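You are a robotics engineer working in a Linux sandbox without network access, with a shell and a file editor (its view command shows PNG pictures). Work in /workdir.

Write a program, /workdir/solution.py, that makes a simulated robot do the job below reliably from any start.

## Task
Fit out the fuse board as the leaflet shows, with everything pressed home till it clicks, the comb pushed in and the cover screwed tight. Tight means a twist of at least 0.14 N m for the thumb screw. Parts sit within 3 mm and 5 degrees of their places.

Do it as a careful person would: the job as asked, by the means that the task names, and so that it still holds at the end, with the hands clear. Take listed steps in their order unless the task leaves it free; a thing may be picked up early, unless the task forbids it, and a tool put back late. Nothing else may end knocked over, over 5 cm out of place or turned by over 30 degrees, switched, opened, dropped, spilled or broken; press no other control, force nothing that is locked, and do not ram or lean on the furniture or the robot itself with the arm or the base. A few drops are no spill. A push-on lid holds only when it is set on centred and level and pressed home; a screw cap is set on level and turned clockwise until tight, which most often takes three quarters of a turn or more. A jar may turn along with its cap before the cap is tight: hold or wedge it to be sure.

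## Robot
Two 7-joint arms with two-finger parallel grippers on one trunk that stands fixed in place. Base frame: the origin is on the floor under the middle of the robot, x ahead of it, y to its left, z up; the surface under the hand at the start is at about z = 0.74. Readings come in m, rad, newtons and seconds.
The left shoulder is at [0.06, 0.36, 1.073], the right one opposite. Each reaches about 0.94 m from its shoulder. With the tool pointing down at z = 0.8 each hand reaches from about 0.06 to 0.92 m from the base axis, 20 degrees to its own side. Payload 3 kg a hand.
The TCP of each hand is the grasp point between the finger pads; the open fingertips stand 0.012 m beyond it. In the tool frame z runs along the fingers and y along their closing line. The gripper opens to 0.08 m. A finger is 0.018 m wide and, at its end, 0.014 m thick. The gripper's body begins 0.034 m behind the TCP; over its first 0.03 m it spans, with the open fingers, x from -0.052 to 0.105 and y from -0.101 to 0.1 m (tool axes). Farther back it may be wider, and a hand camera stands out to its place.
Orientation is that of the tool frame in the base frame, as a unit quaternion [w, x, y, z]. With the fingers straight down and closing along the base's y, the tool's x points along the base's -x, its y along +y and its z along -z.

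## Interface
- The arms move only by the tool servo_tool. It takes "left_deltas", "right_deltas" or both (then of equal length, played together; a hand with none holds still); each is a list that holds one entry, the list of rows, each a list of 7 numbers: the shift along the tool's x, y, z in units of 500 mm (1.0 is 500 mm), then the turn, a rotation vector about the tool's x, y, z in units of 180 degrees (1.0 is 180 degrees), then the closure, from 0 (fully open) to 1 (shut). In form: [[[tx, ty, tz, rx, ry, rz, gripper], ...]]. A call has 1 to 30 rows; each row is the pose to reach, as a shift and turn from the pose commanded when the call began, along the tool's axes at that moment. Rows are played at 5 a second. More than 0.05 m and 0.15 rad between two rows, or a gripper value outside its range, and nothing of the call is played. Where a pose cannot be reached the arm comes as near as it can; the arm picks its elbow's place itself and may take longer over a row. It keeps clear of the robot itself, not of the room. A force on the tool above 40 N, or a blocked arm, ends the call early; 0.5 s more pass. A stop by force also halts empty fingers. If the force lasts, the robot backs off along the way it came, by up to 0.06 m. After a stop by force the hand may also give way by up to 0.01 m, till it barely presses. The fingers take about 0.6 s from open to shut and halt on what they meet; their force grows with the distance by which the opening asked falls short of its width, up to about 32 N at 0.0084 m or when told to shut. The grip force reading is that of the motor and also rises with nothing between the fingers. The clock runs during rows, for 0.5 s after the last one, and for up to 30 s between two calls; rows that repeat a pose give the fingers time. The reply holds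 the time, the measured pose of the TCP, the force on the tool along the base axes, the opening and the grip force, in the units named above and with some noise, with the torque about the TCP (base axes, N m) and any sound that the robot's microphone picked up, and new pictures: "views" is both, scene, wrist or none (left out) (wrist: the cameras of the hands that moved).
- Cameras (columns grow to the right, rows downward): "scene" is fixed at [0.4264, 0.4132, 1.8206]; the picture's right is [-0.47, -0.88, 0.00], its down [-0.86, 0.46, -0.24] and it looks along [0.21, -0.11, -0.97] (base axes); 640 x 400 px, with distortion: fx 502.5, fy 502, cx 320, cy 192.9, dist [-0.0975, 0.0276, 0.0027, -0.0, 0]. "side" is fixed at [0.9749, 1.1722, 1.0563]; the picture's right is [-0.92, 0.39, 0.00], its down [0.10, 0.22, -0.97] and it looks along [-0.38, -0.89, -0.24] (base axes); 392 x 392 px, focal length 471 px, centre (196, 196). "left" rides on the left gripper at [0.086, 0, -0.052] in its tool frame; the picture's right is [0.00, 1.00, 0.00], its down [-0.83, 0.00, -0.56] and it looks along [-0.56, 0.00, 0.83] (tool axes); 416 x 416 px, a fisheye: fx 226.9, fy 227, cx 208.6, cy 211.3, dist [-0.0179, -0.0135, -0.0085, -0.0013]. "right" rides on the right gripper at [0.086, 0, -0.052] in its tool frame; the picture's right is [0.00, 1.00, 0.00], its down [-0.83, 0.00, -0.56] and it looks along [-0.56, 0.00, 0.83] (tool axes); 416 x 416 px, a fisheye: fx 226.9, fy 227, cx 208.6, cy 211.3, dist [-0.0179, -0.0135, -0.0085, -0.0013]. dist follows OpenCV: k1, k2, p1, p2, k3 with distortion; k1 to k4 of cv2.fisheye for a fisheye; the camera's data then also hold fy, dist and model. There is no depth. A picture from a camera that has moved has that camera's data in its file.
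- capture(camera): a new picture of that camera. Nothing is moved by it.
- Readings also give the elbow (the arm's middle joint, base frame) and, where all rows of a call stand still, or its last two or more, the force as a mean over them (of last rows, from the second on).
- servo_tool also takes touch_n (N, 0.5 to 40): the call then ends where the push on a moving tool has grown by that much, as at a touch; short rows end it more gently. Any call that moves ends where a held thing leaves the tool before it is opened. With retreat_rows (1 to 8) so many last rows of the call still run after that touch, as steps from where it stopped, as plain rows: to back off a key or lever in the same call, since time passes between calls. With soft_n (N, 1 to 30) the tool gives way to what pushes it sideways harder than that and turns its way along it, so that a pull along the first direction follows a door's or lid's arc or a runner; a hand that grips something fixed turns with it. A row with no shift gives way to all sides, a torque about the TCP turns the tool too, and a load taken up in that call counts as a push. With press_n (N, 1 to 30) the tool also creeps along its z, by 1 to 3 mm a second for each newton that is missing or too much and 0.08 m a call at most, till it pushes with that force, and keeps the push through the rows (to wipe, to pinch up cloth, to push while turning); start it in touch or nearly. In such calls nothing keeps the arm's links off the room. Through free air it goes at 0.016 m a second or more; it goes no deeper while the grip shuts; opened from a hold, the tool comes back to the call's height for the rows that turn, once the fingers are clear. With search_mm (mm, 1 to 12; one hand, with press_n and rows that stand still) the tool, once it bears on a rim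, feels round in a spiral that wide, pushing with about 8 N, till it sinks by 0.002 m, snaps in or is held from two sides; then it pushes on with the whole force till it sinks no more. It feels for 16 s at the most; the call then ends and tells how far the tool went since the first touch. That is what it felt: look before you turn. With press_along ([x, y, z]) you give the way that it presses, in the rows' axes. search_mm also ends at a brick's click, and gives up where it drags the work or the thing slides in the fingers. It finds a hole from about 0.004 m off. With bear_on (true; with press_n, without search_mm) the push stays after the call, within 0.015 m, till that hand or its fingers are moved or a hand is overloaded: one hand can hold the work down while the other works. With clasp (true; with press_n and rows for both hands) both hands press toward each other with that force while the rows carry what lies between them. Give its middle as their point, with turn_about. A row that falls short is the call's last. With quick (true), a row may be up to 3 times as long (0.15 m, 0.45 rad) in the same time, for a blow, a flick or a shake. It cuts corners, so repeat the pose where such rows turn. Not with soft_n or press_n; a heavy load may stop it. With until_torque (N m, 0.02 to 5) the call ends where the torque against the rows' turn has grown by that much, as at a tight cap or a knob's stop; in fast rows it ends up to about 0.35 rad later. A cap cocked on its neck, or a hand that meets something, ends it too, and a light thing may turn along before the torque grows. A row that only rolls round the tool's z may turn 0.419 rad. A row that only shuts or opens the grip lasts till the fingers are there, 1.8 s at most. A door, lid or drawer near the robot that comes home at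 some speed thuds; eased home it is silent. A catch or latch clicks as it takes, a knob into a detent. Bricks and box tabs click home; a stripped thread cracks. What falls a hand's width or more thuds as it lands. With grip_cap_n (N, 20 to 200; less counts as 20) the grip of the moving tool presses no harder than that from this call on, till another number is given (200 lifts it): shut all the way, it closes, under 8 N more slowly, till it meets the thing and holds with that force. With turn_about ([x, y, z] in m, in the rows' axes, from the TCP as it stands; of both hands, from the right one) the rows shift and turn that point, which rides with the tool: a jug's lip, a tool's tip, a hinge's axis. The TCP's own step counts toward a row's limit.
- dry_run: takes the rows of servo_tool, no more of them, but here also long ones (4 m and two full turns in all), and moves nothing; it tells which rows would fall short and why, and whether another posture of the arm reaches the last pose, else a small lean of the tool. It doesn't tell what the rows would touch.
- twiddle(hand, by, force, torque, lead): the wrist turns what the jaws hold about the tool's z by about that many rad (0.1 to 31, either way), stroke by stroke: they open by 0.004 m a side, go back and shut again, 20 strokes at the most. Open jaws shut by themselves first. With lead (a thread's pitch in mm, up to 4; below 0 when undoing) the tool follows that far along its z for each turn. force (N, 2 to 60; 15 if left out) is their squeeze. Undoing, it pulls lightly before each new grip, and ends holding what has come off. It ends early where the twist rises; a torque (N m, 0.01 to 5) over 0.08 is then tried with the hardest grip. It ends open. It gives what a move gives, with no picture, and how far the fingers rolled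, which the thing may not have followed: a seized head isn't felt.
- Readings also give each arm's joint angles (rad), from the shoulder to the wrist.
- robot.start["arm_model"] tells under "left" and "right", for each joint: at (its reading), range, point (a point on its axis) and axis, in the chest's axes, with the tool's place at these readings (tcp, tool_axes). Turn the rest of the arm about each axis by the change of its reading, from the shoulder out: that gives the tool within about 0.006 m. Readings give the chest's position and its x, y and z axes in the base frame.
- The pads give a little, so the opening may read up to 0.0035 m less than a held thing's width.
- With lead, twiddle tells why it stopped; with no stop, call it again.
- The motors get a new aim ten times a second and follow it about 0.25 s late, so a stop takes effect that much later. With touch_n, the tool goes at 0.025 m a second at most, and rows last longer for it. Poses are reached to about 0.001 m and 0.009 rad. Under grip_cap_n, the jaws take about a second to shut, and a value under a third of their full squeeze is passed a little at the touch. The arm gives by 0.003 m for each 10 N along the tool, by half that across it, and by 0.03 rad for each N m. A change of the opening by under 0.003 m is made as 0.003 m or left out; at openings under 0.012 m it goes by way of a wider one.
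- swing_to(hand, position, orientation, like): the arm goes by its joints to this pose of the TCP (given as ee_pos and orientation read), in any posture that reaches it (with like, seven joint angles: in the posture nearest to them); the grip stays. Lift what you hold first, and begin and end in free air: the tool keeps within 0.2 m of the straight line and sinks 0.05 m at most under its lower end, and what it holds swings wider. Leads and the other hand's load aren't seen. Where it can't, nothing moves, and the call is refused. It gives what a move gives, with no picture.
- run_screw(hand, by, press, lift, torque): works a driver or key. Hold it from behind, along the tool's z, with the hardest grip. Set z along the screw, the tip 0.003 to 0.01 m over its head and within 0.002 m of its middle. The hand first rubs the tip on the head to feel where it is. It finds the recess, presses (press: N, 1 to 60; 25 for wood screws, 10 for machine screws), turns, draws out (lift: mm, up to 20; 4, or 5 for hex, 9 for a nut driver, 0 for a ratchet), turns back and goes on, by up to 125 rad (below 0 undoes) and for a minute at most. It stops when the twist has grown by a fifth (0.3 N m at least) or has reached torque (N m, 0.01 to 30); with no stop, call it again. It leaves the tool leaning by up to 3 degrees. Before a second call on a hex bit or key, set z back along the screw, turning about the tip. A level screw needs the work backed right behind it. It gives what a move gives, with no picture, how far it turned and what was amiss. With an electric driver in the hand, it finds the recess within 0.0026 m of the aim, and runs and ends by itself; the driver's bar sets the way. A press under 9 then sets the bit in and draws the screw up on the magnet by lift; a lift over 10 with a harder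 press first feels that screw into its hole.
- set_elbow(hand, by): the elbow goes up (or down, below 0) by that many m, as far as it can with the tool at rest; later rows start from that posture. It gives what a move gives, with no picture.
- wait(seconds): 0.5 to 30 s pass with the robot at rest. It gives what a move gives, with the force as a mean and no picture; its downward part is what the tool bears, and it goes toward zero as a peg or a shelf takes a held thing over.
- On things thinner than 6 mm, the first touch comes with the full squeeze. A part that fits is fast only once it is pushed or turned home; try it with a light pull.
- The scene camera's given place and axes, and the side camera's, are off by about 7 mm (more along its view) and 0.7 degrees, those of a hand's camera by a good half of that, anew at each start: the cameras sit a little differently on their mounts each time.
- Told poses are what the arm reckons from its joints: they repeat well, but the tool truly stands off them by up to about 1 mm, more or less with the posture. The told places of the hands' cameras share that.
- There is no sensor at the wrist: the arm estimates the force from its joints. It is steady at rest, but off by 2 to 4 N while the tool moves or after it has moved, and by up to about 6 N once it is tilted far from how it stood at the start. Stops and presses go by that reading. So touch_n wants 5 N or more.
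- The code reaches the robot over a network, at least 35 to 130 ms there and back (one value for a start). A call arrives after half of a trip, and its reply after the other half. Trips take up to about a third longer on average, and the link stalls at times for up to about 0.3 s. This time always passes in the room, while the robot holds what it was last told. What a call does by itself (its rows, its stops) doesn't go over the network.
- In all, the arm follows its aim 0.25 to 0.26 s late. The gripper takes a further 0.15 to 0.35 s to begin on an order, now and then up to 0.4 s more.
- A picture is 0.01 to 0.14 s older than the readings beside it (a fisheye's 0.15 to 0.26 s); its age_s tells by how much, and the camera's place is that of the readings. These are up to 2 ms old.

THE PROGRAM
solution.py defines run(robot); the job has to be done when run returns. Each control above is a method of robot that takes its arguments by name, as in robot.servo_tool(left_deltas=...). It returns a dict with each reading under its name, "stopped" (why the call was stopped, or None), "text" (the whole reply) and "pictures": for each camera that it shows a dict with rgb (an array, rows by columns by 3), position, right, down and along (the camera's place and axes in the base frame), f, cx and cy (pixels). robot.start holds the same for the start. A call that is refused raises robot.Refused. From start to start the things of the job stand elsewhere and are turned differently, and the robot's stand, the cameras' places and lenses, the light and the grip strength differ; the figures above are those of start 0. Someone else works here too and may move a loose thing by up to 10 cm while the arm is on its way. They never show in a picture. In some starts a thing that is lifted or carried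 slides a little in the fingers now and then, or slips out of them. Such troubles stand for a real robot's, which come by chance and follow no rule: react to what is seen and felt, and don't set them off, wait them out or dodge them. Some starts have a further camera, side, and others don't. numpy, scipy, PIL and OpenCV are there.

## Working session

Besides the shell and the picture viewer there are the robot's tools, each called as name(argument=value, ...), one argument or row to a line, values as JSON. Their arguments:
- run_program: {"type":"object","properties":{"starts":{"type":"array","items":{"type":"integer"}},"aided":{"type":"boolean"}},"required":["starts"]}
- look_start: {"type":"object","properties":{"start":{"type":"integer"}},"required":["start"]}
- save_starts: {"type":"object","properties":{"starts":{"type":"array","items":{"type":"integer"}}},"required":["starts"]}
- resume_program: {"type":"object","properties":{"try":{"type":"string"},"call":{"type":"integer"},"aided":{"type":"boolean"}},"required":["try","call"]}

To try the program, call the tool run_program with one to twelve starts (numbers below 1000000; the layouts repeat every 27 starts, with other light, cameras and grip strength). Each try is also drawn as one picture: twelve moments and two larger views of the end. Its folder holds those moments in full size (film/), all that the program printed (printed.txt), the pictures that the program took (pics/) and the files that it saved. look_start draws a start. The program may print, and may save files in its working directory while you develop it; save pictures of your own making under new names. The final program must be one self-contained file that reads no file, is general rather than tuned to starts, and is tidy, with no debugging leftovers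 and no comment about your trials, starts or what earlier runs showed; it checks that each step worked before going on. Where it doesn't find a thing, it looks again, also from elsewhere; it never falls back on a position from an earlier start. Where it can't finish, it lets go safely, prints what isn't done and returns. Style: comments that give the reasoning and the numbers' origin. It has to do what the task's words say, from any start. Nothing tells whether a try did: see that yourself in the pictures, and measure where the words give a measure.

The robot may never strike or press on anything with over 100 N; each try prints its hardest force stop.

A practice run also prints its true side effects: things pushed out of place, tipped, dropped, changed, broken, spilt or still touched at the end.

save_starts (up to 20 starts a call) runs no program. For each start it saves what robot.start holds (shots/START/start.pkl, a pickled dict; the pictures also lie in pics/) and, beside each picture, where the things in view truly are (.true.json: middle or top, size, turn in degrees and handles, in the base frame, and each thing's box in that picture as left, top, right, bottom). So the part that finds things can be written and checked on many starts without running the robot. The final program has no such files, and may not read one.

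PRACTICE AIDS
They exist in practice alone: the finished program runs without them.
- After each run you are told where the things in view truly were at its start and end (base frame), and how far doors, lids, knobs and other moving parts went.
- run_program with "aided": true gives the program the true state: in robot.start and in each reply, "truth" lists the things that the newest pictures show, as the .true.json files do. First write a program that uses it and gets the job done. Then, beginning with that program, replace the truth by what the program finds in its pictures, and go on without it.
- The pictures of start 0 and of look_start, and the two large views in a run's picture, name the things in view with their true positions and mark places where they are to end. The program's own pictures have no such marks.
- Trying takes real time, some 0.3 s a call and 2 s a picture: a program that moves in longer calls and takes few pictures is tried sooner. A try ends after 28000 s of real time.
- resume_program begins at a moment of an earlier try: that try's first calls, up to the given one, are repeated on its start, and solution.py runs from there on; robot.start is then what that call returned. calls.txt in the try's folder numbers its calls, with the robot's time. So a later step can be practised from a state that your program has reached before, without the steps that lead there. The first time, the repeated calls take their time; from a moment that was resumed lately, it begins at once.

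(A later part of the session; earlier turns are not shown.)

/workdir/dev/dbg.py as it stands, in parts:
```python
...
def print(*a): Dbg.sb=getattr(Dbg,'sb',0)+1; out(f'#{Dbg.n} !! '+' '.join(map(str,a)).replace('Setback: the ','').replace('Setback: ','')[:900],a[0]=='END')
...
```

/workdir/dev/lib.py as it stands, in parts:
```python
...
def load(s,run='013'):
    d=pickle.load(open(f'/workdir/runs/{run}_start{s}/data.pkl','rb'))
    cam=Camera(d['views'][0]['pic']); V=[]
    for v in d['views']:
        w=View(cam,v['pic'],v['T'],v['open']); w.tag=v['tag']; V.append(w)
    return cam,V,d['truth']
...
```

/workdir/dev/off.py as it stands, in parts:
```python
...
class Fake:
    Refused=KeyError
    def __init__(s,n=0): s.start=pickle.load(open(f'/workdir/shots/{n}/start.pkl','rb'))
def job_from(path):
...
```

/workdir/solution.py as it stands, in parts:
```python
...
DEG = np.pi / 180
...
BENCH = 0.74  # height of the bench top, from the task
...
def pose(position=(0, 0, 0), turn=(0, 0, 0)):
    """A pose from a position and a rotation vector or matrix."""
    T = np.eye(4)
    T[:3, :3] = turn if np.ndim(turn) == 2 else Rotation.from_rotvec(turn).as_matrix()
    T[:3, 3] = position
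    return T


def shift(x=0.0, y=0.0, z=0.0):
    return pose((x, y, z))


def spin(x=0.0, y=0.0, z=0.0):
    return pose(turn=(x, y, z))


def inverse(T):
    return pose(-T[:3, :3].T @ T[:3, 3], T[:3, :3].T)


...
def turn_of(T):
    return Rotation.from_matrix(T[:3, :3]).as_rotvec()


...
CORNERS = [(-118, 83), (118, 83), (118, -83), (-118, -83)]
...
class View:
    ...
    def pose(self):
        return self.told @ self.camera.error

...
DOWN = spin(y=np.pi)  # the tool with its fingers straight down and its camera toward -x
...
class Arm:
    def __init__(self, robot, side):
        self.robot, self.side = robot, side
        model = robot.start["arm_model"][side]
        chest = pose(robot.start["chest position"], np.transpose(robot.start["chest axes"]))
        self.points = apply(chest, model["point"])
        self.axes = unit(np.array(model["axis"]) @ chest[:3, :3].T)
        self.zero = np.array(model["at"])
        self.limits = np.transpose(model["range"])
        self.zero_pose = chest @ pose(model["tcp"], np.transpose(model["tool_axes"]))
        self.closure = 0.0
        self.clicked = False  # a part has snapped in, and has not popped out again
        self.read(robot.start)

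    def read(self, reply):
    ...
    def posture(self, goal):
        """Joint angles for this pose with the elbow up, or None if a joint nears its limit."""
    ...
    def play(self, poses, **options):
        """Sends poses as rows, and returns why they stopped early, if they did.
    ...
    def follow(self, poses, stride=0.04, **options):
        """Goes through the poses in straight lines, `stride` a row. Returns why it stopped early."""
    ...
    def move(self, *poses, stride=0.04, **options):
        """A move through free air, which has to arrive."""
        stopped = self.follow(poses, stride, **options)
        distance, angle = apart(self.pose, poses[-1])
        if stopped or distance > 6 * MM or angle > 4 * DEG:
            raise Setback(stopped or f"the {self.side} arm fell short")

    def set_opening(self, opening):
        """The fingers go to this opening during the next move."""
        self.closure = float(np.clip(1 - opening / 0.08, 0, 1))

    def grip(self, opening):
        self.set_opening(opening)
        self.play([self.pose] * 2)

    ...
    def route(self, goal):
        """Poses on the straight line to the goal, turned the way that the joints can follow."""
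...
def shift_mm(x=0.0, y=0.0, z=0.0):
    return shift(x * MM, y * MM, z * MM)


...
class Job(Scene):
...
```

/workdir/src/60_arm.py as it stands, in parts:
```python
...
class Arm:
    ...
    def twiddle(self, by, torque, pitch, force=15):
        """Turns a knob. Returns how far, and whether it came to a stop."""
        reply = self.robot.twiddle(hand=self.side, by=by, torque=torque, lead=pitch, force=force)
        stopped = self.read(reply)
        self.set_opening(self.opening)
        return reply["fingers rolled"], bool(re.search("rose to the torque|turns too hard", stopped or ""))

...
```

View /tmp/v.png

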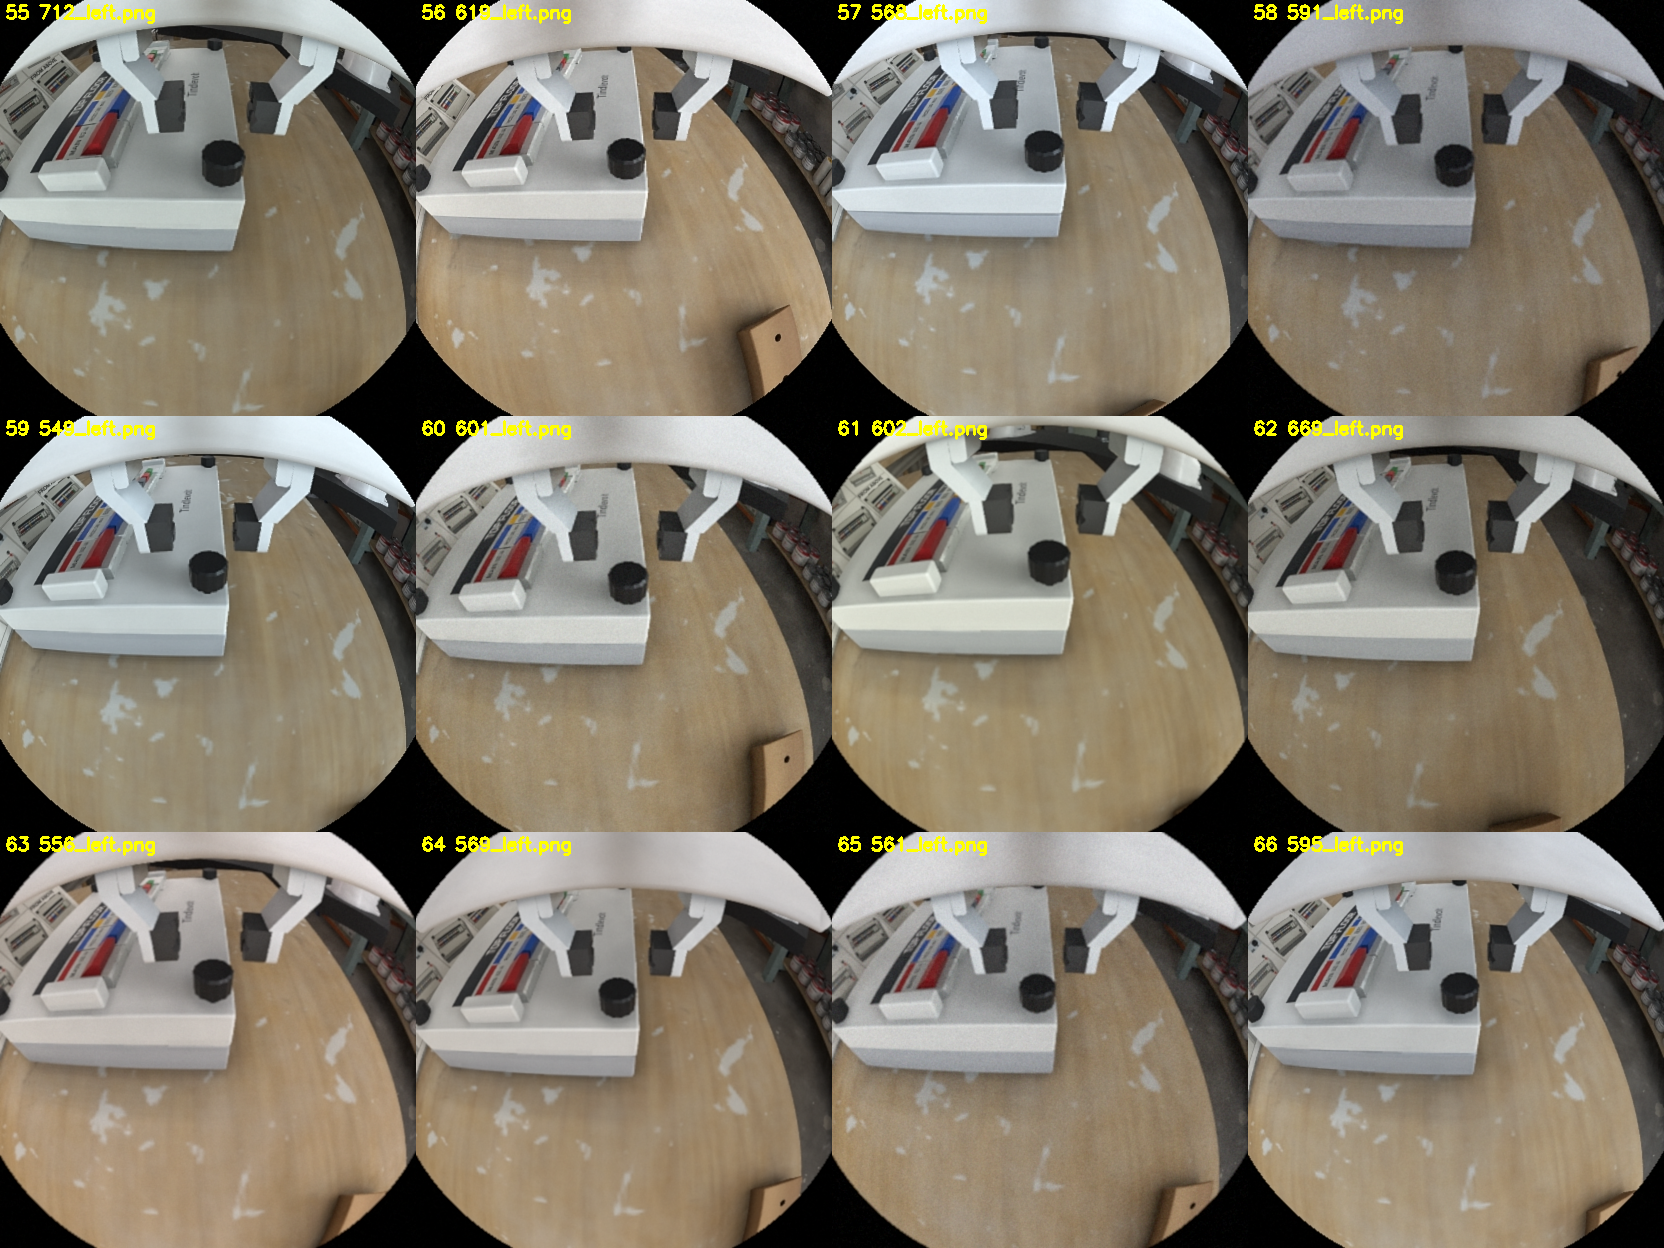

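```bash
cd /workdir; cat src/30_parts.py; sed -n 1,140p src/65_kit.py; tail -3 runs/043_start57/calls.txt; cat dev/mk.py dev/final.py
```

```text
# --------------------------------------------------------------------------------------
# The kit. Sizes are in millimetres and come from fitting these solids to close pictures.
# Each part's origin is the middle of its foot. The box has x along its rail, y to its back.
# --------------------------------------------------------------------------------------

PITCH = 17.8  # of the ways on the rail
# The screw posts. Those at the back come first: at the front, there is room to fit a screw that has fallen over.
CORNERS = [(-118, 83), (118, 83), (118, -83), (-118, -83)]
RACK_HOLES = (-63, -21, 21, 63)
SIDES = (-1, 1)


def way(number):
    return (number - 6.5) * PITCH


def box_shape():
    solids = [block((-130, 130), (-95, 95), (0, 4), "case"),
              block((-130, 130), (-95, -92), (0, 33.5), "case"),
              block((-130, 130), (92, 95), (0, 8.5), "case"),
              block((-22.3, 22.3), (92, 95), (0, 33.5), "case"),
              block((-107.4, 107.4), (-17.7, 17.7), (1, 11.3), "steel")]
    for side, colour in zip(SIDES, ("blue", "green")):
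        solids += [block((side * 130, side * 127), (-95, 95), (0, 33.5), "case"),
                   block((side * 77.7, side * 130), (92, 95), (0, 33.5), "case"),
                   block((side * 107.4, side * 112), (-15, 15), (0.1, 23.2), "case")]
        for end in SIDES:
            x = side * 52
            solids += [block(span(x, 92.8), (66 + end * 10.1, 66 + end * 6), (1, 7), colour),
                       block((x + end * 46.4, x + end * 42.5), span(66, 20.2), (1, 7), colour)]
    for x, y in CORNERS:
        solids += [block(span(x, 16.4), span(y, 16.4), (0.1, 54), "case"),
                   disc(x, y, 7.1, (1, 62), "case"), disc(x, y, 3.2, inlay(62), "brass", 8)]
    solids += [block(span(way(k), 9.8), span(0, 4.7), inlay(11.3), "black") for k in range(1, 13)]
    solids += [block(span(x, 4.2), (-78, -43.3), (1, 25.4), "case") for x in (-35.7, 53.4)]
    return Shape(solids, 4)


def breaker_shape(colour, ways):
    width = ways * PITCH - 0.35
    toggle = [(-14.6, 67.4), (0.8, 67.4), (-9.9, 75.3), (-16.7, 75.3)]
    solids = [block(span(0, width), (-41, 41), (5.5, 49.3), "white"),
              block(span(0, width), (-22.4, 22.4), (49.3, 67.4), "white"),
              prism(toggle, 0, *span(0, width - 4.5), colour),
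              block(span(0, width - 2.3), (14.3, 20.2), inlay(67.4), colour)]
    for end in SIDES:
        solids.append(block(span(0, width), (end * 17.9, end * 41), (0, 5.5), "white"))
        for x in (np.arange(ways) - (ways - 1) / 2) * PITCH:
            solids += [disc(x, end * 32, 2.7, inlay(49.3), "grey", 8),
                       block(span(x, 9), (end * 40.5, end * 41.01), (24.6, 31.2), "grey")]
    return Shape(solids, 2.5, colour)


def bar_shape(colour):
    return Shape([block(span(0, 85), span(0, 12), (0, 15), colour),
                  block(span(0, 80.3), span(0, 8.2), (1, 22.5), "brass")], 2, colour)


def plate_shape():
    return Shape([block(span(0, 55), span(0, 5), (0, 25.5), "black")]
                 + [block(span(0, 64), (s * 1.85, s * 5.5), (0, 25.5), "black") for s in SIDES], 2)


def comb_shape():
    return Shape([block(span(0, 123.5), (-10.1, -2.4), (0, 16), "orange")]
                 + [block(span(k * PITCH, 3.6), (-9, 9.5), (6.7, 9.3), "copper") for k in range(-3, 4)], 2)


def plug_shape():
    return Shape([block(span(0, 17.1), span(0, 44.5), (0, 17), "white"),
                  block(span(0, 17.1), span(0, 51.6), (5, 7), "white")], 1.5)


def cover_shape():
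    solids = []
    for s in SIDES:
        solids += [block((-130, 130), (s * 22.6, s * 95), (28, 31), "white"),
                   block((s * 107.2, s * 130), (-95, 95), (28, 31), "white"),
                   block((s * 127, s * 130), (-95, 95), (0, 31), "white"),
                   block((-130, 130), (s * 92, s * 95), (0, 31), "white"),
                   block((s * 113, s * 124.7), (-21, 21), (31, 47), "white")]
    solids += [disc(x, y, 2.6, inlay(31), "black", 8) for x, y in CORNERS]
    return Shape(solids + [block(span(0, 213.6), (35.3, 52.5), inlay(31), "gloss")], 4, "gloss")


def screw_shape():
    shank = [disc(0, 0, 1.2, (0, 2), "steel", 6), disc(0, 0, 2.4, (1.5, 16), "steel")]
    knob = [disc(0, 0, 5.5, (15.5, 20), "black"), disc(0, 0, 9.9, (18.8, 30.1), "black", 16),
            disc(0, 0, 8.6, (29, 31.2), "gloss", 16)]
    return Shape(shank + knob, 1.5)


def rack_shape(screws=()):
    """The block that the screws stand in. It is nearly the bench's colour: their knobs show it."""
    knobs = [disc(x, 0, 9.8, (25.2, 36.4), "black") for x in screws]
    return Shape([block(span(0, 164), span(0, 44), (0, 20.6), "block")] + knobs, mark="black" if knobs else None)


def leaflet_shape():
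    """A board of 424 x 300 mm that leans back by 28 degrees, with the room for its prop."""
    back, top = 300 * np.sin(28 * DEG), 300 * np.cos(28 * DEG)
    return Shape([prism([(0, 0), (4, 0), (back + 4, top), (back, top + 2)], 0, -212, 212, "paper")], 8)


@functools.lru_cache(maxsize=None)
def hand_shape(opening, with_camera=True):
    """The gripper in its tool frame: the task's figures, and the other camera's view of it."""
    solids = [block((-32, 32), (-102, 102), (-126, -34), "white"),
              block((-53, -30), (-18, 18), (-86, -40), "black"),
              block((30, 106), (-18, 18), (-96, -44), "black") if with_camera else
              block((30, 70), (-18, 18), (-96, -60), "black"),
              disc(0, 0, 48, (-260, -100), "white")]
    half = opening / 2
    for side in SIDES:
        # A finger's end is straight for 18 mm, and then widens. In the hand's own pictures, the hull counts.
        root = [(0, -36), (26.5, -36), (26.5, -20), (14.2, -6), (0, -6)]
        end = [(0, -7), (14.2, -7), (14.2, 12), (0, 12)]
        pieces = [root, end] if with_camera else [root[:3] + [(14.5, 12), (0, 12)]]
        solids += [prism([(side * (half + y), z) for y, z in piece][::side], 0, -9.2, 9.2, "black") for piece in pieces]
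    return Shape(solids, 3)


# --------------------------------------------------------------------------------------
# The parts: where they go, and where they can be held.
# --------------------------------------------------------------------------------------

# Points all over a finger's pad, in the tool frame.
PAD = np.array([(x, 0, z) for x in np.linspace(-7.5, 7.5, 6) for z in np.linspace(-6.5, 10.5, 9)]) * MM
HALF_TURNS = [spin(), spin(z=np.pi), spin(y=np.pi), spin(x=np.pi)]


def shift_mm(x=0.0, y=0.0, z=0.0):
    return shift(x * MM, y * MM, z * MM)


def tipped(angle, edge):
    """Tips a part toward the box's front by this many degrees, about its foot's edge at this y."""
    return shift_mm(y=edge) @ spin(x=angle * DEG) @ shift_mm(y=-edge)


class Faces:
    """Two opposite faces of a part, across an axis: those of a block, given in millimetres."""

    def __init__(self, axis, *extents, turn=0.0, cost=0.0):
        self.low, self.high = np.transpose(extents) * MM
        self.frame, self.cost = spin(z=turn), cost
        self.closing = self.frame[:3, axis]
        self.width = self.high[axis] - self.low[axis]
        middle, half = (self.low + self.high) / 2, (self.high - self.low) / 2
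        # Places for the TCP: dense near the borders, where the depth of the grip is decided.
        outward = [np.r_[0, h / 3, h * 0.6, h + np.array([-8, -5, -2, 1, 3.5, 6.5, 8.5]) * MM].clip(0) for h in half]
        offsets = [np.unique(np.round(np.r_[-d, d] / (0.5 * MM))) * 0.5 * MM for d in outward]
        offsets[axis] = [0]
        self.points = apply(self.frame, middle + np.array(list(itertools.product(*offsets))))

    def axes(self, ahead, side, lean):
        """The axes of a tool that closes on the faces and is leant from the direction nearest to `ahead`."""
        along, closing = unit(ahead - (ahead @ self.closing) * self.closing), side * self.closing
        return np.c_[np.cross(closing, along), closing, along] @ spin(y=lean)[:3, :3]

    def costs(self, axes, shape):
        """For a tool with these axes at each of the places: low if much of its pad is on the faces,
        and if its fingers stay clear of what stands out beyond them, like a flange."""
        pad = (self.points[:, None] + PAD @ axes.T) @ self.frame[:3, :3]
        contact = ((pad > self.low) & (pad < self.high)).all(2).mean(1)
        beyond = abs((shape.points - self.points[0]) @ self.closing) - self.width / 2
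        points = (shape.points[(beyond > 0.7 * MM) & (beyond < 30 * MM)] - self.points[:, None]) @ axes
        clearance = np.maximum(abs(points[..., 0]) - 9 * MM, points[..., 2] - 12 * MM).min(1, initial=1)
        costs = 3 * (1 - np.sqrt(contact)) + 4 * (contact < 0.15) + np.maximum(0, 3 * MM - clearance) / (2 * MM)
        return np.where((contact > 0.1) & (clearance > 0.8 * MM), costs, np.inf)


class Thing:
    loose = False  # whether it may be taken out of the way
    lies = FACES[:1]  # the ways in which it can lie on a flat top

    def __init__(self, name, shape):
        self.name, self.shape = name, shape
        self.pose = None  # in the base frame; None while it is not known
        self.guess = None  # while it is lost: the pose at which to look for it first
        self.not_at = []  # places where it was looked for in vain

    def middle(self):
        return apply(self.guess if self.pose is None else self.pose, self.shape.middle)

    def lose(self, why):
        """Forgets the pose, and gives the Setback to raise."""
        self.guess, self.pose, self.not_at = self.pose, None, []
        return Setback(f"the {self.name} {why}")


class Part(Thing):
    """A thing to be fitted. `seat` is its place in the box; lengths here are in millimetres."""

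    loose = True
    lies = FACES
    slants = slants(90)  # the ways in which it can lean on something
    turns = HALF_TURNS[:1]  # about its middle, that leave it the same
    keyed = True  # whether its turn about the vertical matters
    clicks = True
    resting = 0, 0, 1.5  # from its seat, where it stays when it is put in but not yet pushed home
    leeway = 2.5, 2.5, 2.5  # around the way from there to the seat
    askew = 5  # degrees by which it may seem to be off there
    entries = [(0, spin())]  # cost and pose, counted from there, where it may be let go
    poise = 5  # that high above, it is still clear of all that it could catch on
    aside = 0  # it comes down that far to the right, clear of its neighbour
    rests = [(0, spin())]  # cost and turn of each way to set it down from which it can be fitted
    lendable = True  # whether there is room on it for both hands

    def __init__(self, name, kind, shape, box, seat, faces):
        super().__init__(name, shape)
        self.kind, self.box, self.seat, self.faces = kind, box, shift_mm(*seat), faces
        middle = shift(z=shape.middle[2])
        self.twins = [middle @ turn @ inverse(middle) for turn in self.turns]
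        self.home = False
        self.drags = 0  # since it was last gripped
        self.stopovers = 0  # how often it has been set down on its way
        self.balked = False  # it has met something on its way down to the bench
        self.tried = []  # tool poses at which it could not be gripped or put down

    def place(self):
        """Where it rests in the box, in the base frame."""
        return self.box.pose @ self.seat @ shift_mm(*self.resting)

    def offset(self):
        """The part's pose in the frame of its seat, for the twin that fits best."""
        T = inverse(self.box.pose @ self.seat) @ self.pose
        return max((T @ twin for twin in self.twins), key=np.trace)

    def is_in_place(self):
        offset, half = self.offset(), np.array(self.resting) / 2
        angle = max(np.arccos(min(offset[2, 2], 1)), abs(heading(offset)) if self.keyed else 0)
        way_off = (apply(offset, self.shape.middle) - self.shape.middle) / MM
        return angle < self.askew * DEG and (abs(way_off - half) < abs(half) + self.leeway).all()

    def failures(self, tool):
        """How often things went wrong with the tool at about this pose."""
        return sum(distance < self.shape.radius + 0.01 and angle < 15 * DEG
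                   for distance, angle in (apart(T, tool) for T in self.tried))

    def join_box(self):
        """The part is home: from now on it is a piece of the box, and helps to measure it."""
        box = self.box
        box.shape = Shape(box.shape.solids + [shifted(s, self.seat[:3, 3]) for s in self.shape.solids], 4)
        self.home, self.pose, self.guess = True, None, None


# `thumb` is how the fingertips press a part: the height, the tool's turn, and the opening.

class Bar(Part):
    turns = HALF_TURNS[:2]
    thumb = 24, 90, 36
    # Upright, the hand's body often meets the leaflet. A bar that is let go tipped by less
    # than 28 degrees falls back onto its foot.
    entries = [(angle / 7, tipped(angle, -6)) for angle in (0, 6, 11, 16, 20)]

    def __init__(self, name, colour, box, x):
        faces = [Faces(1, span(0, 85), span(0, 12), (0, 15)), Faces(2, span(0, 80), span(0, 8.2), (0, 22.5))]
        super().__init__(name, name, bar_shape(colour), box, (x, 66, 4), faces)

526 1679.2 s servo_tool
527 1680.2 s servo_tool
528 1684.2 s servo_tool
import sys,glob,base64,zlib,pickle
# mk.py main.py [run_start state]
txt=''.join(open(f).read() for f in sorted(glob.glob('src/[1-8]*.py')))+open('dev/dbg.py').read()
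st=''
if len(sys.argv)>2:
    d=glob.glob(f'runs/{sys.argv[2]}*')[0]; raw=open(f'{d}/state_{sys.argv[3]}.pkl','rb').read(); st=base64.b64encode(zlib.compress(raw)).decode()
    n=pickle.loads(raw)['n']; calls=open(f'{d}/calls.txt').read().split('\n'); print(d,'state at',n,[c for c in calls if c and abs(int(c.split()[0])-n)<2])
txt+=f'STATE={st!r}\n'+open(sys.argv[1]).read()
open('solution.py','w').write(txt); compile(txt,'s','exec')
import glob,re,ast
txt=''.join(open(f).read() for f in sorted(glob.glob('/workdir/src/[1-8]*.py')))
txt=''.join(l for l in txt.splitlines(True) if not re.match(r'\s*(note|snap|keep)\(',l))
compile(txt,'s','exec'); open('/workdir/solution.py','w').write(txt); print(len(txt.splitlines()),'lines; longest',max(map(len,txt.splitlines())))
```

```bash
cd /workdir; cp solution.py /tmp/final_043.py; cat > dev/torq.py <<'E'
def run(robot):
    job=Job(robot); arm=job.arm
    box=shift(*BOX[:2],BENCH)@spin(z=BOX[2]*DEG)
    def screw_truth(p):
        r=robot.capture(camera='left')
        c=[t for t in r['truth'] if 'screw' in str(t.get('name','')) ]
        if not c: return None
        return min(c,key=lambda t:np.linalg.norm(np.array(t['middle'])[:2]-p[:2]))
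    def tq():
        r=robot.wait(seconds=1.0); arm.read(r)
        k=[k for k in r if 'left' in k and 'torque' in k]
        return float(np.array(r[k[-1]])[2])
    for x,y in CORNERS:
        best=None
        for ang in (0,180,90,270,45,135,225,315):
            T=box@shift_mm(x,y,130)@spin(z=ang*DEG)@DOWN
            j=arm.posture(T)
            if j is not None and -2.5<j[6]<1: best=T; break
        arm.set_opening(0.03); arm.move(*arm.route(best))
        t=screw_truth(best[:3,3]); builtins.print('before',t and {k:v for k,v in t.items() if k in('name','middle','turn','turned','turn_deg')}, t and list(t))
        p=np.array(t['middle']) if t else best[:3,3]
        G=pose([p[0],p[1],0.822],best[:3,:3])
        arm.follow([shift(z=0.02)@G]); arm.follow([G],touch_n=8)
        t0=tq(); arm.grip(0); t1=tq()
        rec=[]; start=arm.pose
        for k in range(1,14):
            arm.play([arm.pose@spin(z=0.012)]*2)
            q=tq()-t0; rec.append((round(float(turn_of(inverse(start)@arm.pose)[2]/DEG),1),round(q,3)))
            if abs(q)>0.22: break
        builtins.print('zero',round(t0,3),round(t1,3),rec)
        arm.grip(0.03); builtins.print('after release',round(tq()-t0,3))
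        arm.move(best)
        t=screw_truth(best[:3,3]); builtins.print('after',t and {k:v for k,v in t.items() if k in('name','middle','turn','turned','turn_deg')})
E
cat /tmp/final_043.py > solution.py; (echo "import builtins"; echo "BOX=(0.687,0.255,-136)"; cat dev/torq.py) >> solution.py; python -c "
import json,glob
print(json.load(open(glob.glob('/workdir/shots/0/pics/*left*.true.json')[0]))[0] if isinstance(json.load(open(glob.glob('/workdir/shots/0/pics/*left*.true.json')[0])),list) else str(json.load(open(glob.glob('/workdir/shots/0/pics/*left*.true.json')[0])))[:600])"
```

```text
{'time_s': 0.0, 'things': [{'name': 'fuse board box', 'centre': [0.682, 0.244, 0.771], 'size': [0.26, 0.19, 0.062], 'yaw': -140.0, 'tilt': 0, 'foot_top_z': [0.74, 0.802], 'box': [30, 154, 163, 280]}, {'name': 'comb busbar', 'centre': [0.517, 0.317, 0.748], 'size': [0.124, 0.02, 0.016], 'yaw': -125.0, 'tilt': 0, 'foot_top_z': [0.74, 0.756], 'box': [70, 127, 139, 179]}, {'name': 'cable entry plate', 'centre': [0.564, 0.456, 0.753], 'size': [0.064, 0.011, 0.026], 'yaw': -135.0, 'tilt': 0, 'foot_top_z': [0.74, 0.766], 'box': [166, 161, 201, 195]}, {'name': 'cable entry plate', 'centre': [0.584, 0.
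```

```bash
cd /workdir; sed -i "s/\['middle'\]/['centre']/g; s/('name','middle','turn','turned','turn_deg')/('name','centre','yaw','tilt','foot_top_z')/g; s/, t and list(t))/)/" dev/torq.py; cat /tmp/final_043.py > solution.py; (echo "import builtins"; echo "BOX=(0.687,0.255,-136)"; cat dev/torq.py) >> solution.py; grep -n "'truth'" dev/torq.py
```

```text
6:        c=[t for t in r['truth'] if 'screw' in str(t.get('name','')) ]
```

resume_program(
  try="043_start57",
  call=528,
  aided=true,
)

```text
start 57: the program crashed; ended at 1684 s after 0 calls; force stops 0; side effects: none; picture: runs/044_start57/film.png
truly, at the start (base frame, m): fuse board box middle [0.728, 0.247, 0.771], turned -135.0 degrees; comb busbar middle [0.56, 0.296, 0.748], turned -150.0 degrees; cable entry plate middle [0.559, 0.411, 0.753], turned -158.0 degrees; cable entry plate middle [0.638, 0.414, 0.753], turned -143.0 degrees; fuse board cover middle [0.928, 0.475, 0.763], turned -134.0 degrees; red main switch middle [0.568, 0.044, 0.778], turned -157.0 degrees; blue residual current switch middle [0.612, 0.101, 0.778], turned -143.0 degrees; yellow twenty-five amp breaker middle [0.401, 0.086, 0.778], turned -140.0 degrees; blue twenty amp breaker middle [0.503, 0.195, 0.778], turned -158.0 degrees; grey sixteen amp breaker middle [0.442, -0.054, 0.778], turned -127.0 degrees; grey sixteen amp breaker middle [0.488, 0.125, 0.778], turned -128.0 degrees; red ten amp breaker middle [0.431, 0.118, 0.778], turned -132.0 degrees; green six amp breaker middle [0.476, 0.003, 0.778], turned -166.0 degrees; blue neutral bar middle [0.434, 0.235, 0.752], turned -153.0 degrees; green earth bar middle [0.319, 0.151, 0.752], turned -113.0 degrees; blanking plug middle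 [0.667, 0.502, 0.748], turned -128.0 degrees
truly, at the end (base frame, m): fuse board box middle [0.687, 0.255, 0.771], turned -136.0 degrees; comb busbar middle [0.654, 0.279, 0.774], turned -136.0 degrees; cable entry plate middle [0.788, 0.222, 0.761], turned 44.0 degrees; cable entry plate middle [0.716, 0.153, 0.761], turned -136.0 degrees; fuse board cover middle [0.687, 0.255, 0.797], turned -136.0 degrees; red main switch middle [0.751, 0.316, 0.785], turned -136.0 degrees; blue residual current switch middle [0.726, 0.292, 0.785], turned -136.0 degrees; yellow twenty-five amp breaker middle [0.707, 0.273, 0.785], turned -136.0 degrees; blue twenty amp breaker middle [0.694, 0.261, 0.785], turned -136.0 degrees; grey sixteen amp breaker middle [0.681, 0.249, 0.785], turned -136.0 degrees; grey sixteen amp breaker middle [0.668, 0.236, 0.785], turned -136.0 degrees; red ten amp breaker middle [0.655, 0.224, 0.785], turned -136.0 degrees; green six amp breaker middle [0.642, 0.212, 0.785], turned -136.0 degrees; blue neutral bar middle [0.771, 0.243, 0.756], turned -136.0 degrees; green earth bar middle [0.696, 0.171, 0.756], turned 44.0 degrees; blanking plug middle [0.629, 0.199, 0.808], turned 44.0 degrees
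Traceback (most recent call last):
  File "solution.py", line 2695, in run
    job=Job(robot); arm=job.arm
  File "solution.py", line 2134, in __init__
    super().__init__(robot)
    ~~~~~~~~~~~~~~~~^^^^^^^
  File "solution.py", line 1451, in __init__
    self.camera = Camera(robot.start["pictures"]["left"])
                         ~~~~~~~~~~~~~~~~~~~~~~~^^^^^^^^
KeyError: 'left'
```

save_starts(
  starts=[57,61,66],
)

```text
shots/57: start.pkl, pics/000_scene.true.json, pics/000_right.true.json, pics/000_left.true.json, pics/000_side.true.json
shots/61: start.pkl, pics/000_scene.true.json, pics/000_right.true.json, pics/000_left.true.json, pics/000_side.true.json
shots/66: start.pkl, pics/000_scene.true.json, pics/000_right.true.json, pics/000_left.true.json, pics/000_side.true.json
```

```bash
cd /workdir; cat > dev/mktorq.py <<'E'
import sys,pickle,json,numpy as np
n=sys.argv[1]; st=pickle.load(open(f'shots/{n}/start.pkl','rb'))
def plain(x):
    if isinstance(x,dict): return {k:plain(v) for k,v in x.items()}
    if isinstance(x,(list,tuple,np.ndarray)): return [plain(v) for v in x]
    return x.item() if isinstance(x,np.generic) else x
extra=plain({k:st[k] for k in ('arm_model','chest position','chest axes')})
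pic=plain({k:v for k,v in st['pictures']['left'].items() if k in ('f','fy','cx','cy','dist')})
t=open('/tmp/final_043.py').read()+f"\nimport builtins\nBOX={sys.argv[2]}\nEXTRA={extra!r}\nPIC={pic!r}\n"+open('dev/torq.py').read().replace("    job=Job(robot)","    robot.start.update(EXTRA); robot.start['pictures']={'left':{**PIC,'rgb':np.zeros((416,416,3))}}\n    job=Job(robot)")
open('solution.py','w').write(t)
E
python dev/mktorq.py 57 "(0.687,0.255,-136)"
```

```text
(no output)
```

resume_program(
  try="043_start57",
  call=528,
  aided=true,
)

```text
start 57: the program ran to its end; ended at 1883 s after 148 calls; force stops 0; side effects: none; picture: runs/046_start57/film.png
truly, at the start (base frame, m): fuse board box middle [0.728, 0.247, 0.771], turned -135.0 degrees; comb busbar middle [0.56, 0.296, 0.748], turned -150.0 degrees; cable entry plate middle [0.559, 0.411, 0.753], turned -158.0 degrees; cable entry plate middle [0.638, 0.414, 0.753], turned -143.0 degrees; fuse board cover middle [0.928, 0.475, 0.763], turned -134.0 degrees; red main switch middle [0.568, 0.044, 0.778], turned -157.0 degrees; blue residual current switch middle [0.612, 0.101, 0.778], turned -143.0 degrees; yellow twenty-five amp breaker middle [0.401, 0.086, 0.778], turned -140.0 degrees; blue twenty amp breaker middle [0.503, 0.195, 0.778], turned -158.0 degrees; grey sixteen amp breaker middle [0.442, -0.054, 0.778], turned -127.0 degrees; grey sixteen amp breaker middle [0.488, 0.125, 0.778], turned -128.0 degrees; red ten amp breaker middle [0.431, 0.118, 0.778], turned -132.0 degrees; green six amp breaker middle [0.476, 0.003, 0.778], turned -166.0 degrees; blue neutral bar middle [0.434, 0.235, 0.752], turned -153.0 degrees; green earth bar middle [0.319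, 0.151, 0.752], turned -113.0 degrees; blanking plug middle [0.667, 0.502, 0.748], turned -128.0 degrees
truly, at the end (base frame, m): fuse board box middle [0.712, 0.225, 0.771], turned -137.0 degrees; cable entry plate middle [0.812, 0.19, 0.761], turned 43.0 degrees; cable entry plate middle [0.739, 0.123, 0.761], turned -137.0 degrees; fuse board cover middle [0.711, 0.225, 0.797], turned -137.0 degrees; red main switch middle [0.777, 0.286, 0.785], turned -137.0 degrees; blue residual current switch middle [0.751, 0.261, 0.785], turned -137.0 degrees; yellow twenty-five amp breaker middle [0.731, 0.243, 0.785], turned -137.0 degrees; blue twenty amp breaker middle [0.718, 0.231, 0.785], turned -137.0 degrees; grey sixteen amp breaker middle [0.705, 0.219, 0.785], turned -137.0 degrees; grey sixteen amp breaker middle [0.692, 0.207, 0.785], turned -137.0 degrees; red ten amp breaker middle [0.679, 0.194, 0.785], turned -137.0 degrees; green six amp breaker middle [0.666, 0.182, 0.785], turned -137.0 degrees; blanking plug middle [0.653, 0.17, 0.808], turned 43.0 degrees; blanking plug middle [0.64, 0.158, 0.808], turned 43.0 degrees; thumb screw middle [0.741, 0.366, 0.805], turned 18.0 degrees; thumb screw middle [0.569, 0.205, 0.805], turned 16.0 degrees
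before {'name': 'thumb screw', 'centre': [0.715, 0.396, 0.805], 'yaw': 24.0, 'tilt': 0, 'foot_top_z': [0.79, 0.821]}
zero 0.19 0.24 [(0.7, -0.06), (1.3, -0.03), (2.1, 0.0), (2.8, -0.1), (3.4, -0.09), (4.2, -0.12), (4.7, -0.09), (5.5, -0.02), (6.5, -0.08), (7.2, 0.06), (7.7, 0.06), (8.3, 0.04), (9.0, 0.02)]
after release 0.04
after {'name': 'thumb screw', 'centre': [0.744, 0.366, 0.805], 'yaw': 15.0, 'tilt': 0, 'foot_top_z': [0.79, 0.821]}
before {'name': 'thumb screw', 'centre': [0.555, 0.225, 0.805], 'yaw': 18.0, 'tilt': 0, 'foot_top_z': [0.79, 0.821]}
zero 0.26 0.16 [(0.5, -0.1), (1.3, 0.07), (1.9, 0.05), (2.3, 0.03), (3.6, -0.12), (4.0, 0.03), (4.6, -0.04), (5.1, -0.17), (5.9, -0.16), (7.0, 0.11), (7.4, -0.03), (8.0, 0.01), (8.6, 0.01)]
after release -0.05
after {'name': 'thumb screw', 'centre': [0.575, 0.198, 0.805], 'yaw': 19.0, 'tilt': 0, 'foot_top_z': [0.79, 0.821]}
before {'name': 'thumb screw', 'centre': [0.575, 0.198, 0.805], 'yaw': 19.0, 'tilt': 0, 'foot_top_z': [0.79, 0.821]}
zero 0.2 0.28 [(0.6, -0.12), (1.6, 0.06), (2.0, -0.17), (2.6, -0.01), (3.6, 0.01), (4.0, -0.03), (5.0, 0.01), (5.4, 0.07), (6.5, -0.1), (7.0, 0.0), (7.6, -0.09), (8.3, 0.04), (9.0, -0.08)]
after release -0.09
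after {'name': 'thumb screw', 'centre': [0.571, 0.204, 0.805], 'yaw': 14.0, 'tilt': 0, 'foot_top_z': [0.79, 0.821]}
before {'name': 'thumb screw', 'centre': [0.749, 0.359, 0.805], 'yaw': 20.0, 'tilt': 0, 'foot_top_z': [0.79, 0.821]}
zero 0.19 0.18 [(0.4, 0.02), (1.4, -0.02), (2.0, -0.07), (2.2, 0.0), (3.4, -0.04), (3.9, -0.02), (4.5, -0.06), (5.6, -0.05), (6.1, -0.02), (6.6, 0.02), (7.5, -0.19), (8.2, -0.07), (8.9, -0.06)]
after release 0.02
after {'name': 'thumb screw', 'centre': [0.741, 0.366, 0.805], 'yaw': 18.0, 'tilt': 0, 'foot_top_z': [0.79, 0.821]}
```

```bash
cd /workdir; cat > dev/torq.py <<'E'
def run(robot):
    job=Job(robot); arm=job.arm
    box=shift(*BOX[:2],BENCH)@spin(z=BOX[2]*DEG)
    def truth(p):
        r=robot.capture(camera='left')
        c=[t for t in r['truth'] if 'screw' in t['name'] and np.linalg.norm(np.array(t['centre'])[:2]-p[:2])<0.02]
        b=[t for t in r['truth'] if t['name']=='fuse board box']
        return (c[0]['centre'],c[0]['yaw']) if c else None, (b[0]['centre'][:2],b[0]['yaw']) if b else None
    def tq(n=12):
        v=[]
        for _ in range(n):
            r=robot.wait(seconds=0.5); arm.read(r); v.append(float(np.array(r['left_ft_torque'])[2]))
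        return np.mean(v)
    for x,y in CORNERS[2:]:
        for ang in (0,180,90,270,45,135,225,315):
            best=box@shift_mm(x,y,130)@spin(z=ang*DEG)@DOWN
            j=arm.posture(best)
            if j is not None and -2.5<j[6]<0.5: break
        arm.set_opening(0.03); arm.move(*arm.route(best))
        t,b=truth(best[:3,3]); builtins.print('before',t,b)
        p=np.array(t[0])
        G=pose([p[0],p[1],0.822],best[:3,:3])
        arm.follow([shift(z=0.02)@G]); arm.follow([G],touch_n=8)
        t0=tq(); arm.grip(0); t1=tq(); builtins.print('zero',round(t0,3),round(t1,3),truth(p))
        start=arm.pose
        for a in (3,6,10,15,20,30,40,30,20,10,0,-10,-20):
            arm.follow([start@spin(z=a*DEG)])
            q=tq(8)-t0
            builtins.print(a,round(float(turn_of(inverse(start)@arm.pose)[2]/DEG),1),'torque',round(q,2),truth(p))
        arm.grip(0.03); builtins.print('after release',round(tq()-t0,3),truth(p))
        arm.move(shift(z=0.05)@arm.pose)
E
python dev/mktorq.py 57 "(0.687,0.255,-136)"
```

```text
(no output)
```

resume_program(
  try="043_start57",
  call=528,
  aided=true,
)

```text
start 57: the program ran to its end; ended at 2048 s after 350 calls; force stops 0; side effects: none; picture: runs/047_start57/film.png
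truly, at the start (base frame, m): fuse board box middle [0.728, 0.247, 0.771], turned -135.0 degrees; comb busbar middle [0.56, 0.296, 0.748], turned -150.0 degrees; cable entry plate middle [0.559, 0.411, 0.753], turned -158.0 degrees; cable entry plate middle [0.638, 0.414, 0.753], turned -143.0 degrees; fuse board cover middle [0.928, 0.475, 0.763], turned -134.0 degrees; red main switch middle [0.568, 0.044, 0.778], turned -157.0 degrees; blue residual current switch middle [0.612, 0.101, 0.778], turned -143.0 degrees; yellow twenty-five amp breaker middle [0.401, 0.086, 0.778], turned -140.0 degrees; blue twenty amp breaker middle [0.503, 0.195, 0.778], turned -158.0 degrees; grey sixteen amp breaker middle [0.442, -0.054, 0.778], turned -127.0 degrees; grey sixteen amp breaker middle [0.488, 0.125, 0.778], turned -128.0 degrees; red ten amp breaker middle [0.431, 0.118, 0.778], turned -132.0 degrees; green six amp breaker middle [0.476, 0.003, 0.778], turned -166.0 degrees; blue neutral bar middle [0.434, 0.235, 0.752], turned -153.0 degrees; green earth bar middle [0.319, 0.151, 0.752], turned -113.0 degrees; blanking plug middle [0.667, 0.502, 0.748], turned -128.0 degrees
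truly, at the end (base frame, m): fuse board box middle [0.688, 0.255, 0.771], turned -136.0 degrees; cable entry plate middle [0.789, 0.222, 0.761], turned 44.0 degrees; cable entry plate middle [0.717, 0.153, 0.761], turned -136.0 degrees; fuse board cover middle [0.687, 0.255, 0.797], turned -136.0 degrees; red main switch middle [0.752, 0.317, 0.785], turned -136.0 degrees; blue residual current switch middle [0.726, 0.292, 0.785], turned -136.0 degrees; yellow twenty-five amp breaker middle [0.707, 0.274, 0.785], turned -136.0 degrees; blue twenty amp breaker middle [0.694, 0.261, 0.785], turned -136.0 degrees; grey sixteen amp breaker middle [0.682, 0.249, 0.785], turned -136.0 degrees; grey sixteen amp breaker middle [0.669, 0.237, 0.785], turned -136.0 degrees; red ten amp breaker middle [0.656, 0.224, 0.785], turned -136.0 degrees; green six amp breaker middle [0.643, 0.212, 0.785], turned -136.0 degrees; blanking plug middle [0.63, 0.199, 0.808], turned 44.0 degrees; blanking plug middle [0.617, 0.187, 0.808], turned 44.0 degrees; thumb screw middle [0.715, 0.397, 0.805], turned 47.0 degrees; thumb screw middle [0.545, 0.233, 0.805], turned 72.0 degrees
before ([0.545, 0.233, 0.805], 25.0) ([0.687, 0.255], -136.0)
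zero 0.161 0.157 (([0.545, 0.233, 0.805], 25.0), ([0.687, 0.255], -136.0))
3 2.8 torque -0.03 (([0.545, 0.233, 0.805], 25.0), ([0.687, 0.255], -136.0))
6 6.2 torque -0.03 (([0.545, 0.233, 0.805], 25.0), ([0.687, 0.255], -136.0))
10 9.8 torque 0.03 (([0.545, 0.233, 0.805], 24.0), ([0.687, 0.255], -136.0))
15 15.0 torque 0.09 (([0.545, 0.233, 0.805], 23.0), ([0.687, 0.255], -136.0))
20 20.1 torque 0.06 (([0.545, 0.233, 0.805], 22.0), ([0.687, 0.255], -136.0))
30 30.2 torque -0.02 (([0.545, 0.233, 0.805], 21.0), ([0.687, 0.255], -136.0))
40 39.8 torque 0.07 (([0.544, 0.233, 0.805], 20.0), ([0.687, 0.255], -136.0))
30 30.1 torque -0.04 (([0.544, 0.233, 0.805], 22.0), ([0.687, 0.255], -136.0))
20 20.0 torque -0.05 (None, ([0.687, 0.255], -136.0))
10 10.1 torque -0.14 (([0.545, 0.233, 0.805], 41.0), ([0.687, 0.255], -136.0))
0 0.3 torque -0.08 (([0.545, 0.232, 0.805], 51.0), ([0.687, 0.254], -136.0))
-10 -10.3 torque 0.03 (([0.545, 0.232, 0.805], 62.0), ([0.687, 0.254], -136.0))
-20 -19.9 torque -0.07 (([0.545, 0.232, 0.805], 72.0), ([0.687, 0.254], -136.0))
after release -0.096 (([0.545, 0.232, 0.805], 72.0), ([0.687, 0.254], -136.0))
before ([0.715, 0.396, 0.805], 24.0) ([0.687, 0.254], -136.0)
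zero 0.215 0.163 (([0.715, 0.396, 0.805], 25.0), ([0.687, 0.255], -136.0))
3 2.9 torque -0.05 (([0.715, 0.396, 0.805], 25.0), ([0.687, 0.255], -136.0))
6 6.1 torque 0.03 (([0.715, 0.396, 0.805], 25.0), ([0.687, 0.255], -136.0))
10 9.8 torque 0.02 (([0.715, 0.396, 0.805], 24.0), ([0.687, 0.255], -136.0))
15 15.2 torque 0.04 (([0.715, 0.396, 0.805], 23.0), ([0.687, 0.255], -136.0))
20 19.8 torque -0.01 (([0.715, 0.396, 0.805], 22.0), ([0.687, 0.255], -136.0))
30 30.0 torque -0.16 (([0.715, 0.396, 0.805], 22.0), ([0.687, 0.255], -136.0))
40 40.0 torque -0.03 (([0.714, 0.396, 0.805], 21.0), ([0.687, 0.255], -136.0))
30 29.9 torque -0.16 (([0.714, 0.396, 0.805], 23.0), ([0.687, 0.255], -136.0))
20 20.1 torque -0.15 (([0.714, 0.396, 0.805], 25.0), ([0.687, 0.255], -136.0))
10 9.9 torque 0.02 (([0.714, 0.396, 0.805], 26.0), ([0.687, 0.255], -136.0))
0 0.1 torque -0.12 (([0.714, 0.396, 0.805], 28.0), ([0.687, 0.255], -136.0))
-10 -9.8 torque -0.14 (([0.715, 0.397, 0.805], 37.0), ([0.688, 0.255], -136.0))
-20 -20.0 torque -0.16 (([0.716, 0.397, 0.805], 47.0), ([0.688, 0.255], -136.0))
after release -0.026 (([0.715, 0.397, 0.805], 47.0), ([0.688, 0.255], -136.0))
```

```bash
cd /workdir; cat > dev/torq.py <<'E'
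def run(robot):
    job=Job(robot); arm=job.arm; P=builtins.print
    box=shift(*BOX[:2],BENCH)@spin(z=BOX[2]*DEG)
    def truth(p):
        r=robot.capture(camera='left')
        c=[t for t in r['truth'] if 'screw' in t['name'] and np.linalg.norm(np.array(t['centre'])[:2]-p[:2])<0.02]
        b=[t for t in r['truth'] if t['name']=='fuse board box']
        return c[0]['yaw'] if c else None, b[0]['yaw'] if b else None
    last={}
    def step(a,rows=1):
        r=robot.servo_tool(left_deltas=[[[0,0,0,0,0,a/180*(k+1)/rows,arm.closure] for k in range(rows)]]); arm.read(r); last.update(r)
        return float(np.array(r['left_ft_torque'])[2])
    def tq(n=20):
        v=[]
        for _ in range(n):
            r=robot.wait(seconds=0.5); arm.read(r); v.append(float(np.array(r['left_ft_torque'])[2]))
        return round(np.mean(v),3),round(np.std(v),3)
    def series(name,a,n=20):
        v=[step(a) for _ in range(n)]
        P(name,a,'mean',round(np.mean(v[2:]),3),'sd',round(np.std(v[2:]),3),'grip',last['left_finger_force'],'open',last['left_opening'],truth(p))
    x,y=CORNERS[3]
    for ang in (0,180,90,270,45,135,225,315):
        best=box@shift_mm(x,y,130)@spin(z=ang*DEG)@DOWN
        j=arm.posture(best)
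        if j is not None and -2<j[6]<0: break
    arm.set_opening(0.03); arm.move(*arm.route(best))
    p=np.array([0.715,0.3963]); G=pose([p[0],p[1],0.822],best[:3,:3])
    arm.follow([shift(z=0.02)@G]); arm.follow([G],touch_n=8)
    P('rest',tq(),truth(p))
    series('open',2); P('rest',tq()); series('open',-2); P('rest',tq())
    arm.follow([G]); arm.grip(0); P('gripped',tq(),truth(p))
    series('shut',2); P('rest',tq(),truth(p)); P(last['text'])
    arm.grip(0.03); P('released',tq(),truth(p))
    for T in (0.14,0.2,0.25,0.3,0.4):
        arm.follow([G])
        r=robot.twiddle(hand='left',by=2,torque=T,lead=0.7,force=60); arm.read(r); arm.set_opening(arm.opening)
        P(T,[l for l in r['text'].split('\n') if not l.startswith(('left','right','chest'))],truth(p))
    arm.move(shift(z=0.05)@arm.pose)
E
python dev/mktorq.py 57 "(0.687,0.255,-136)"
```

```text
(no output)
```

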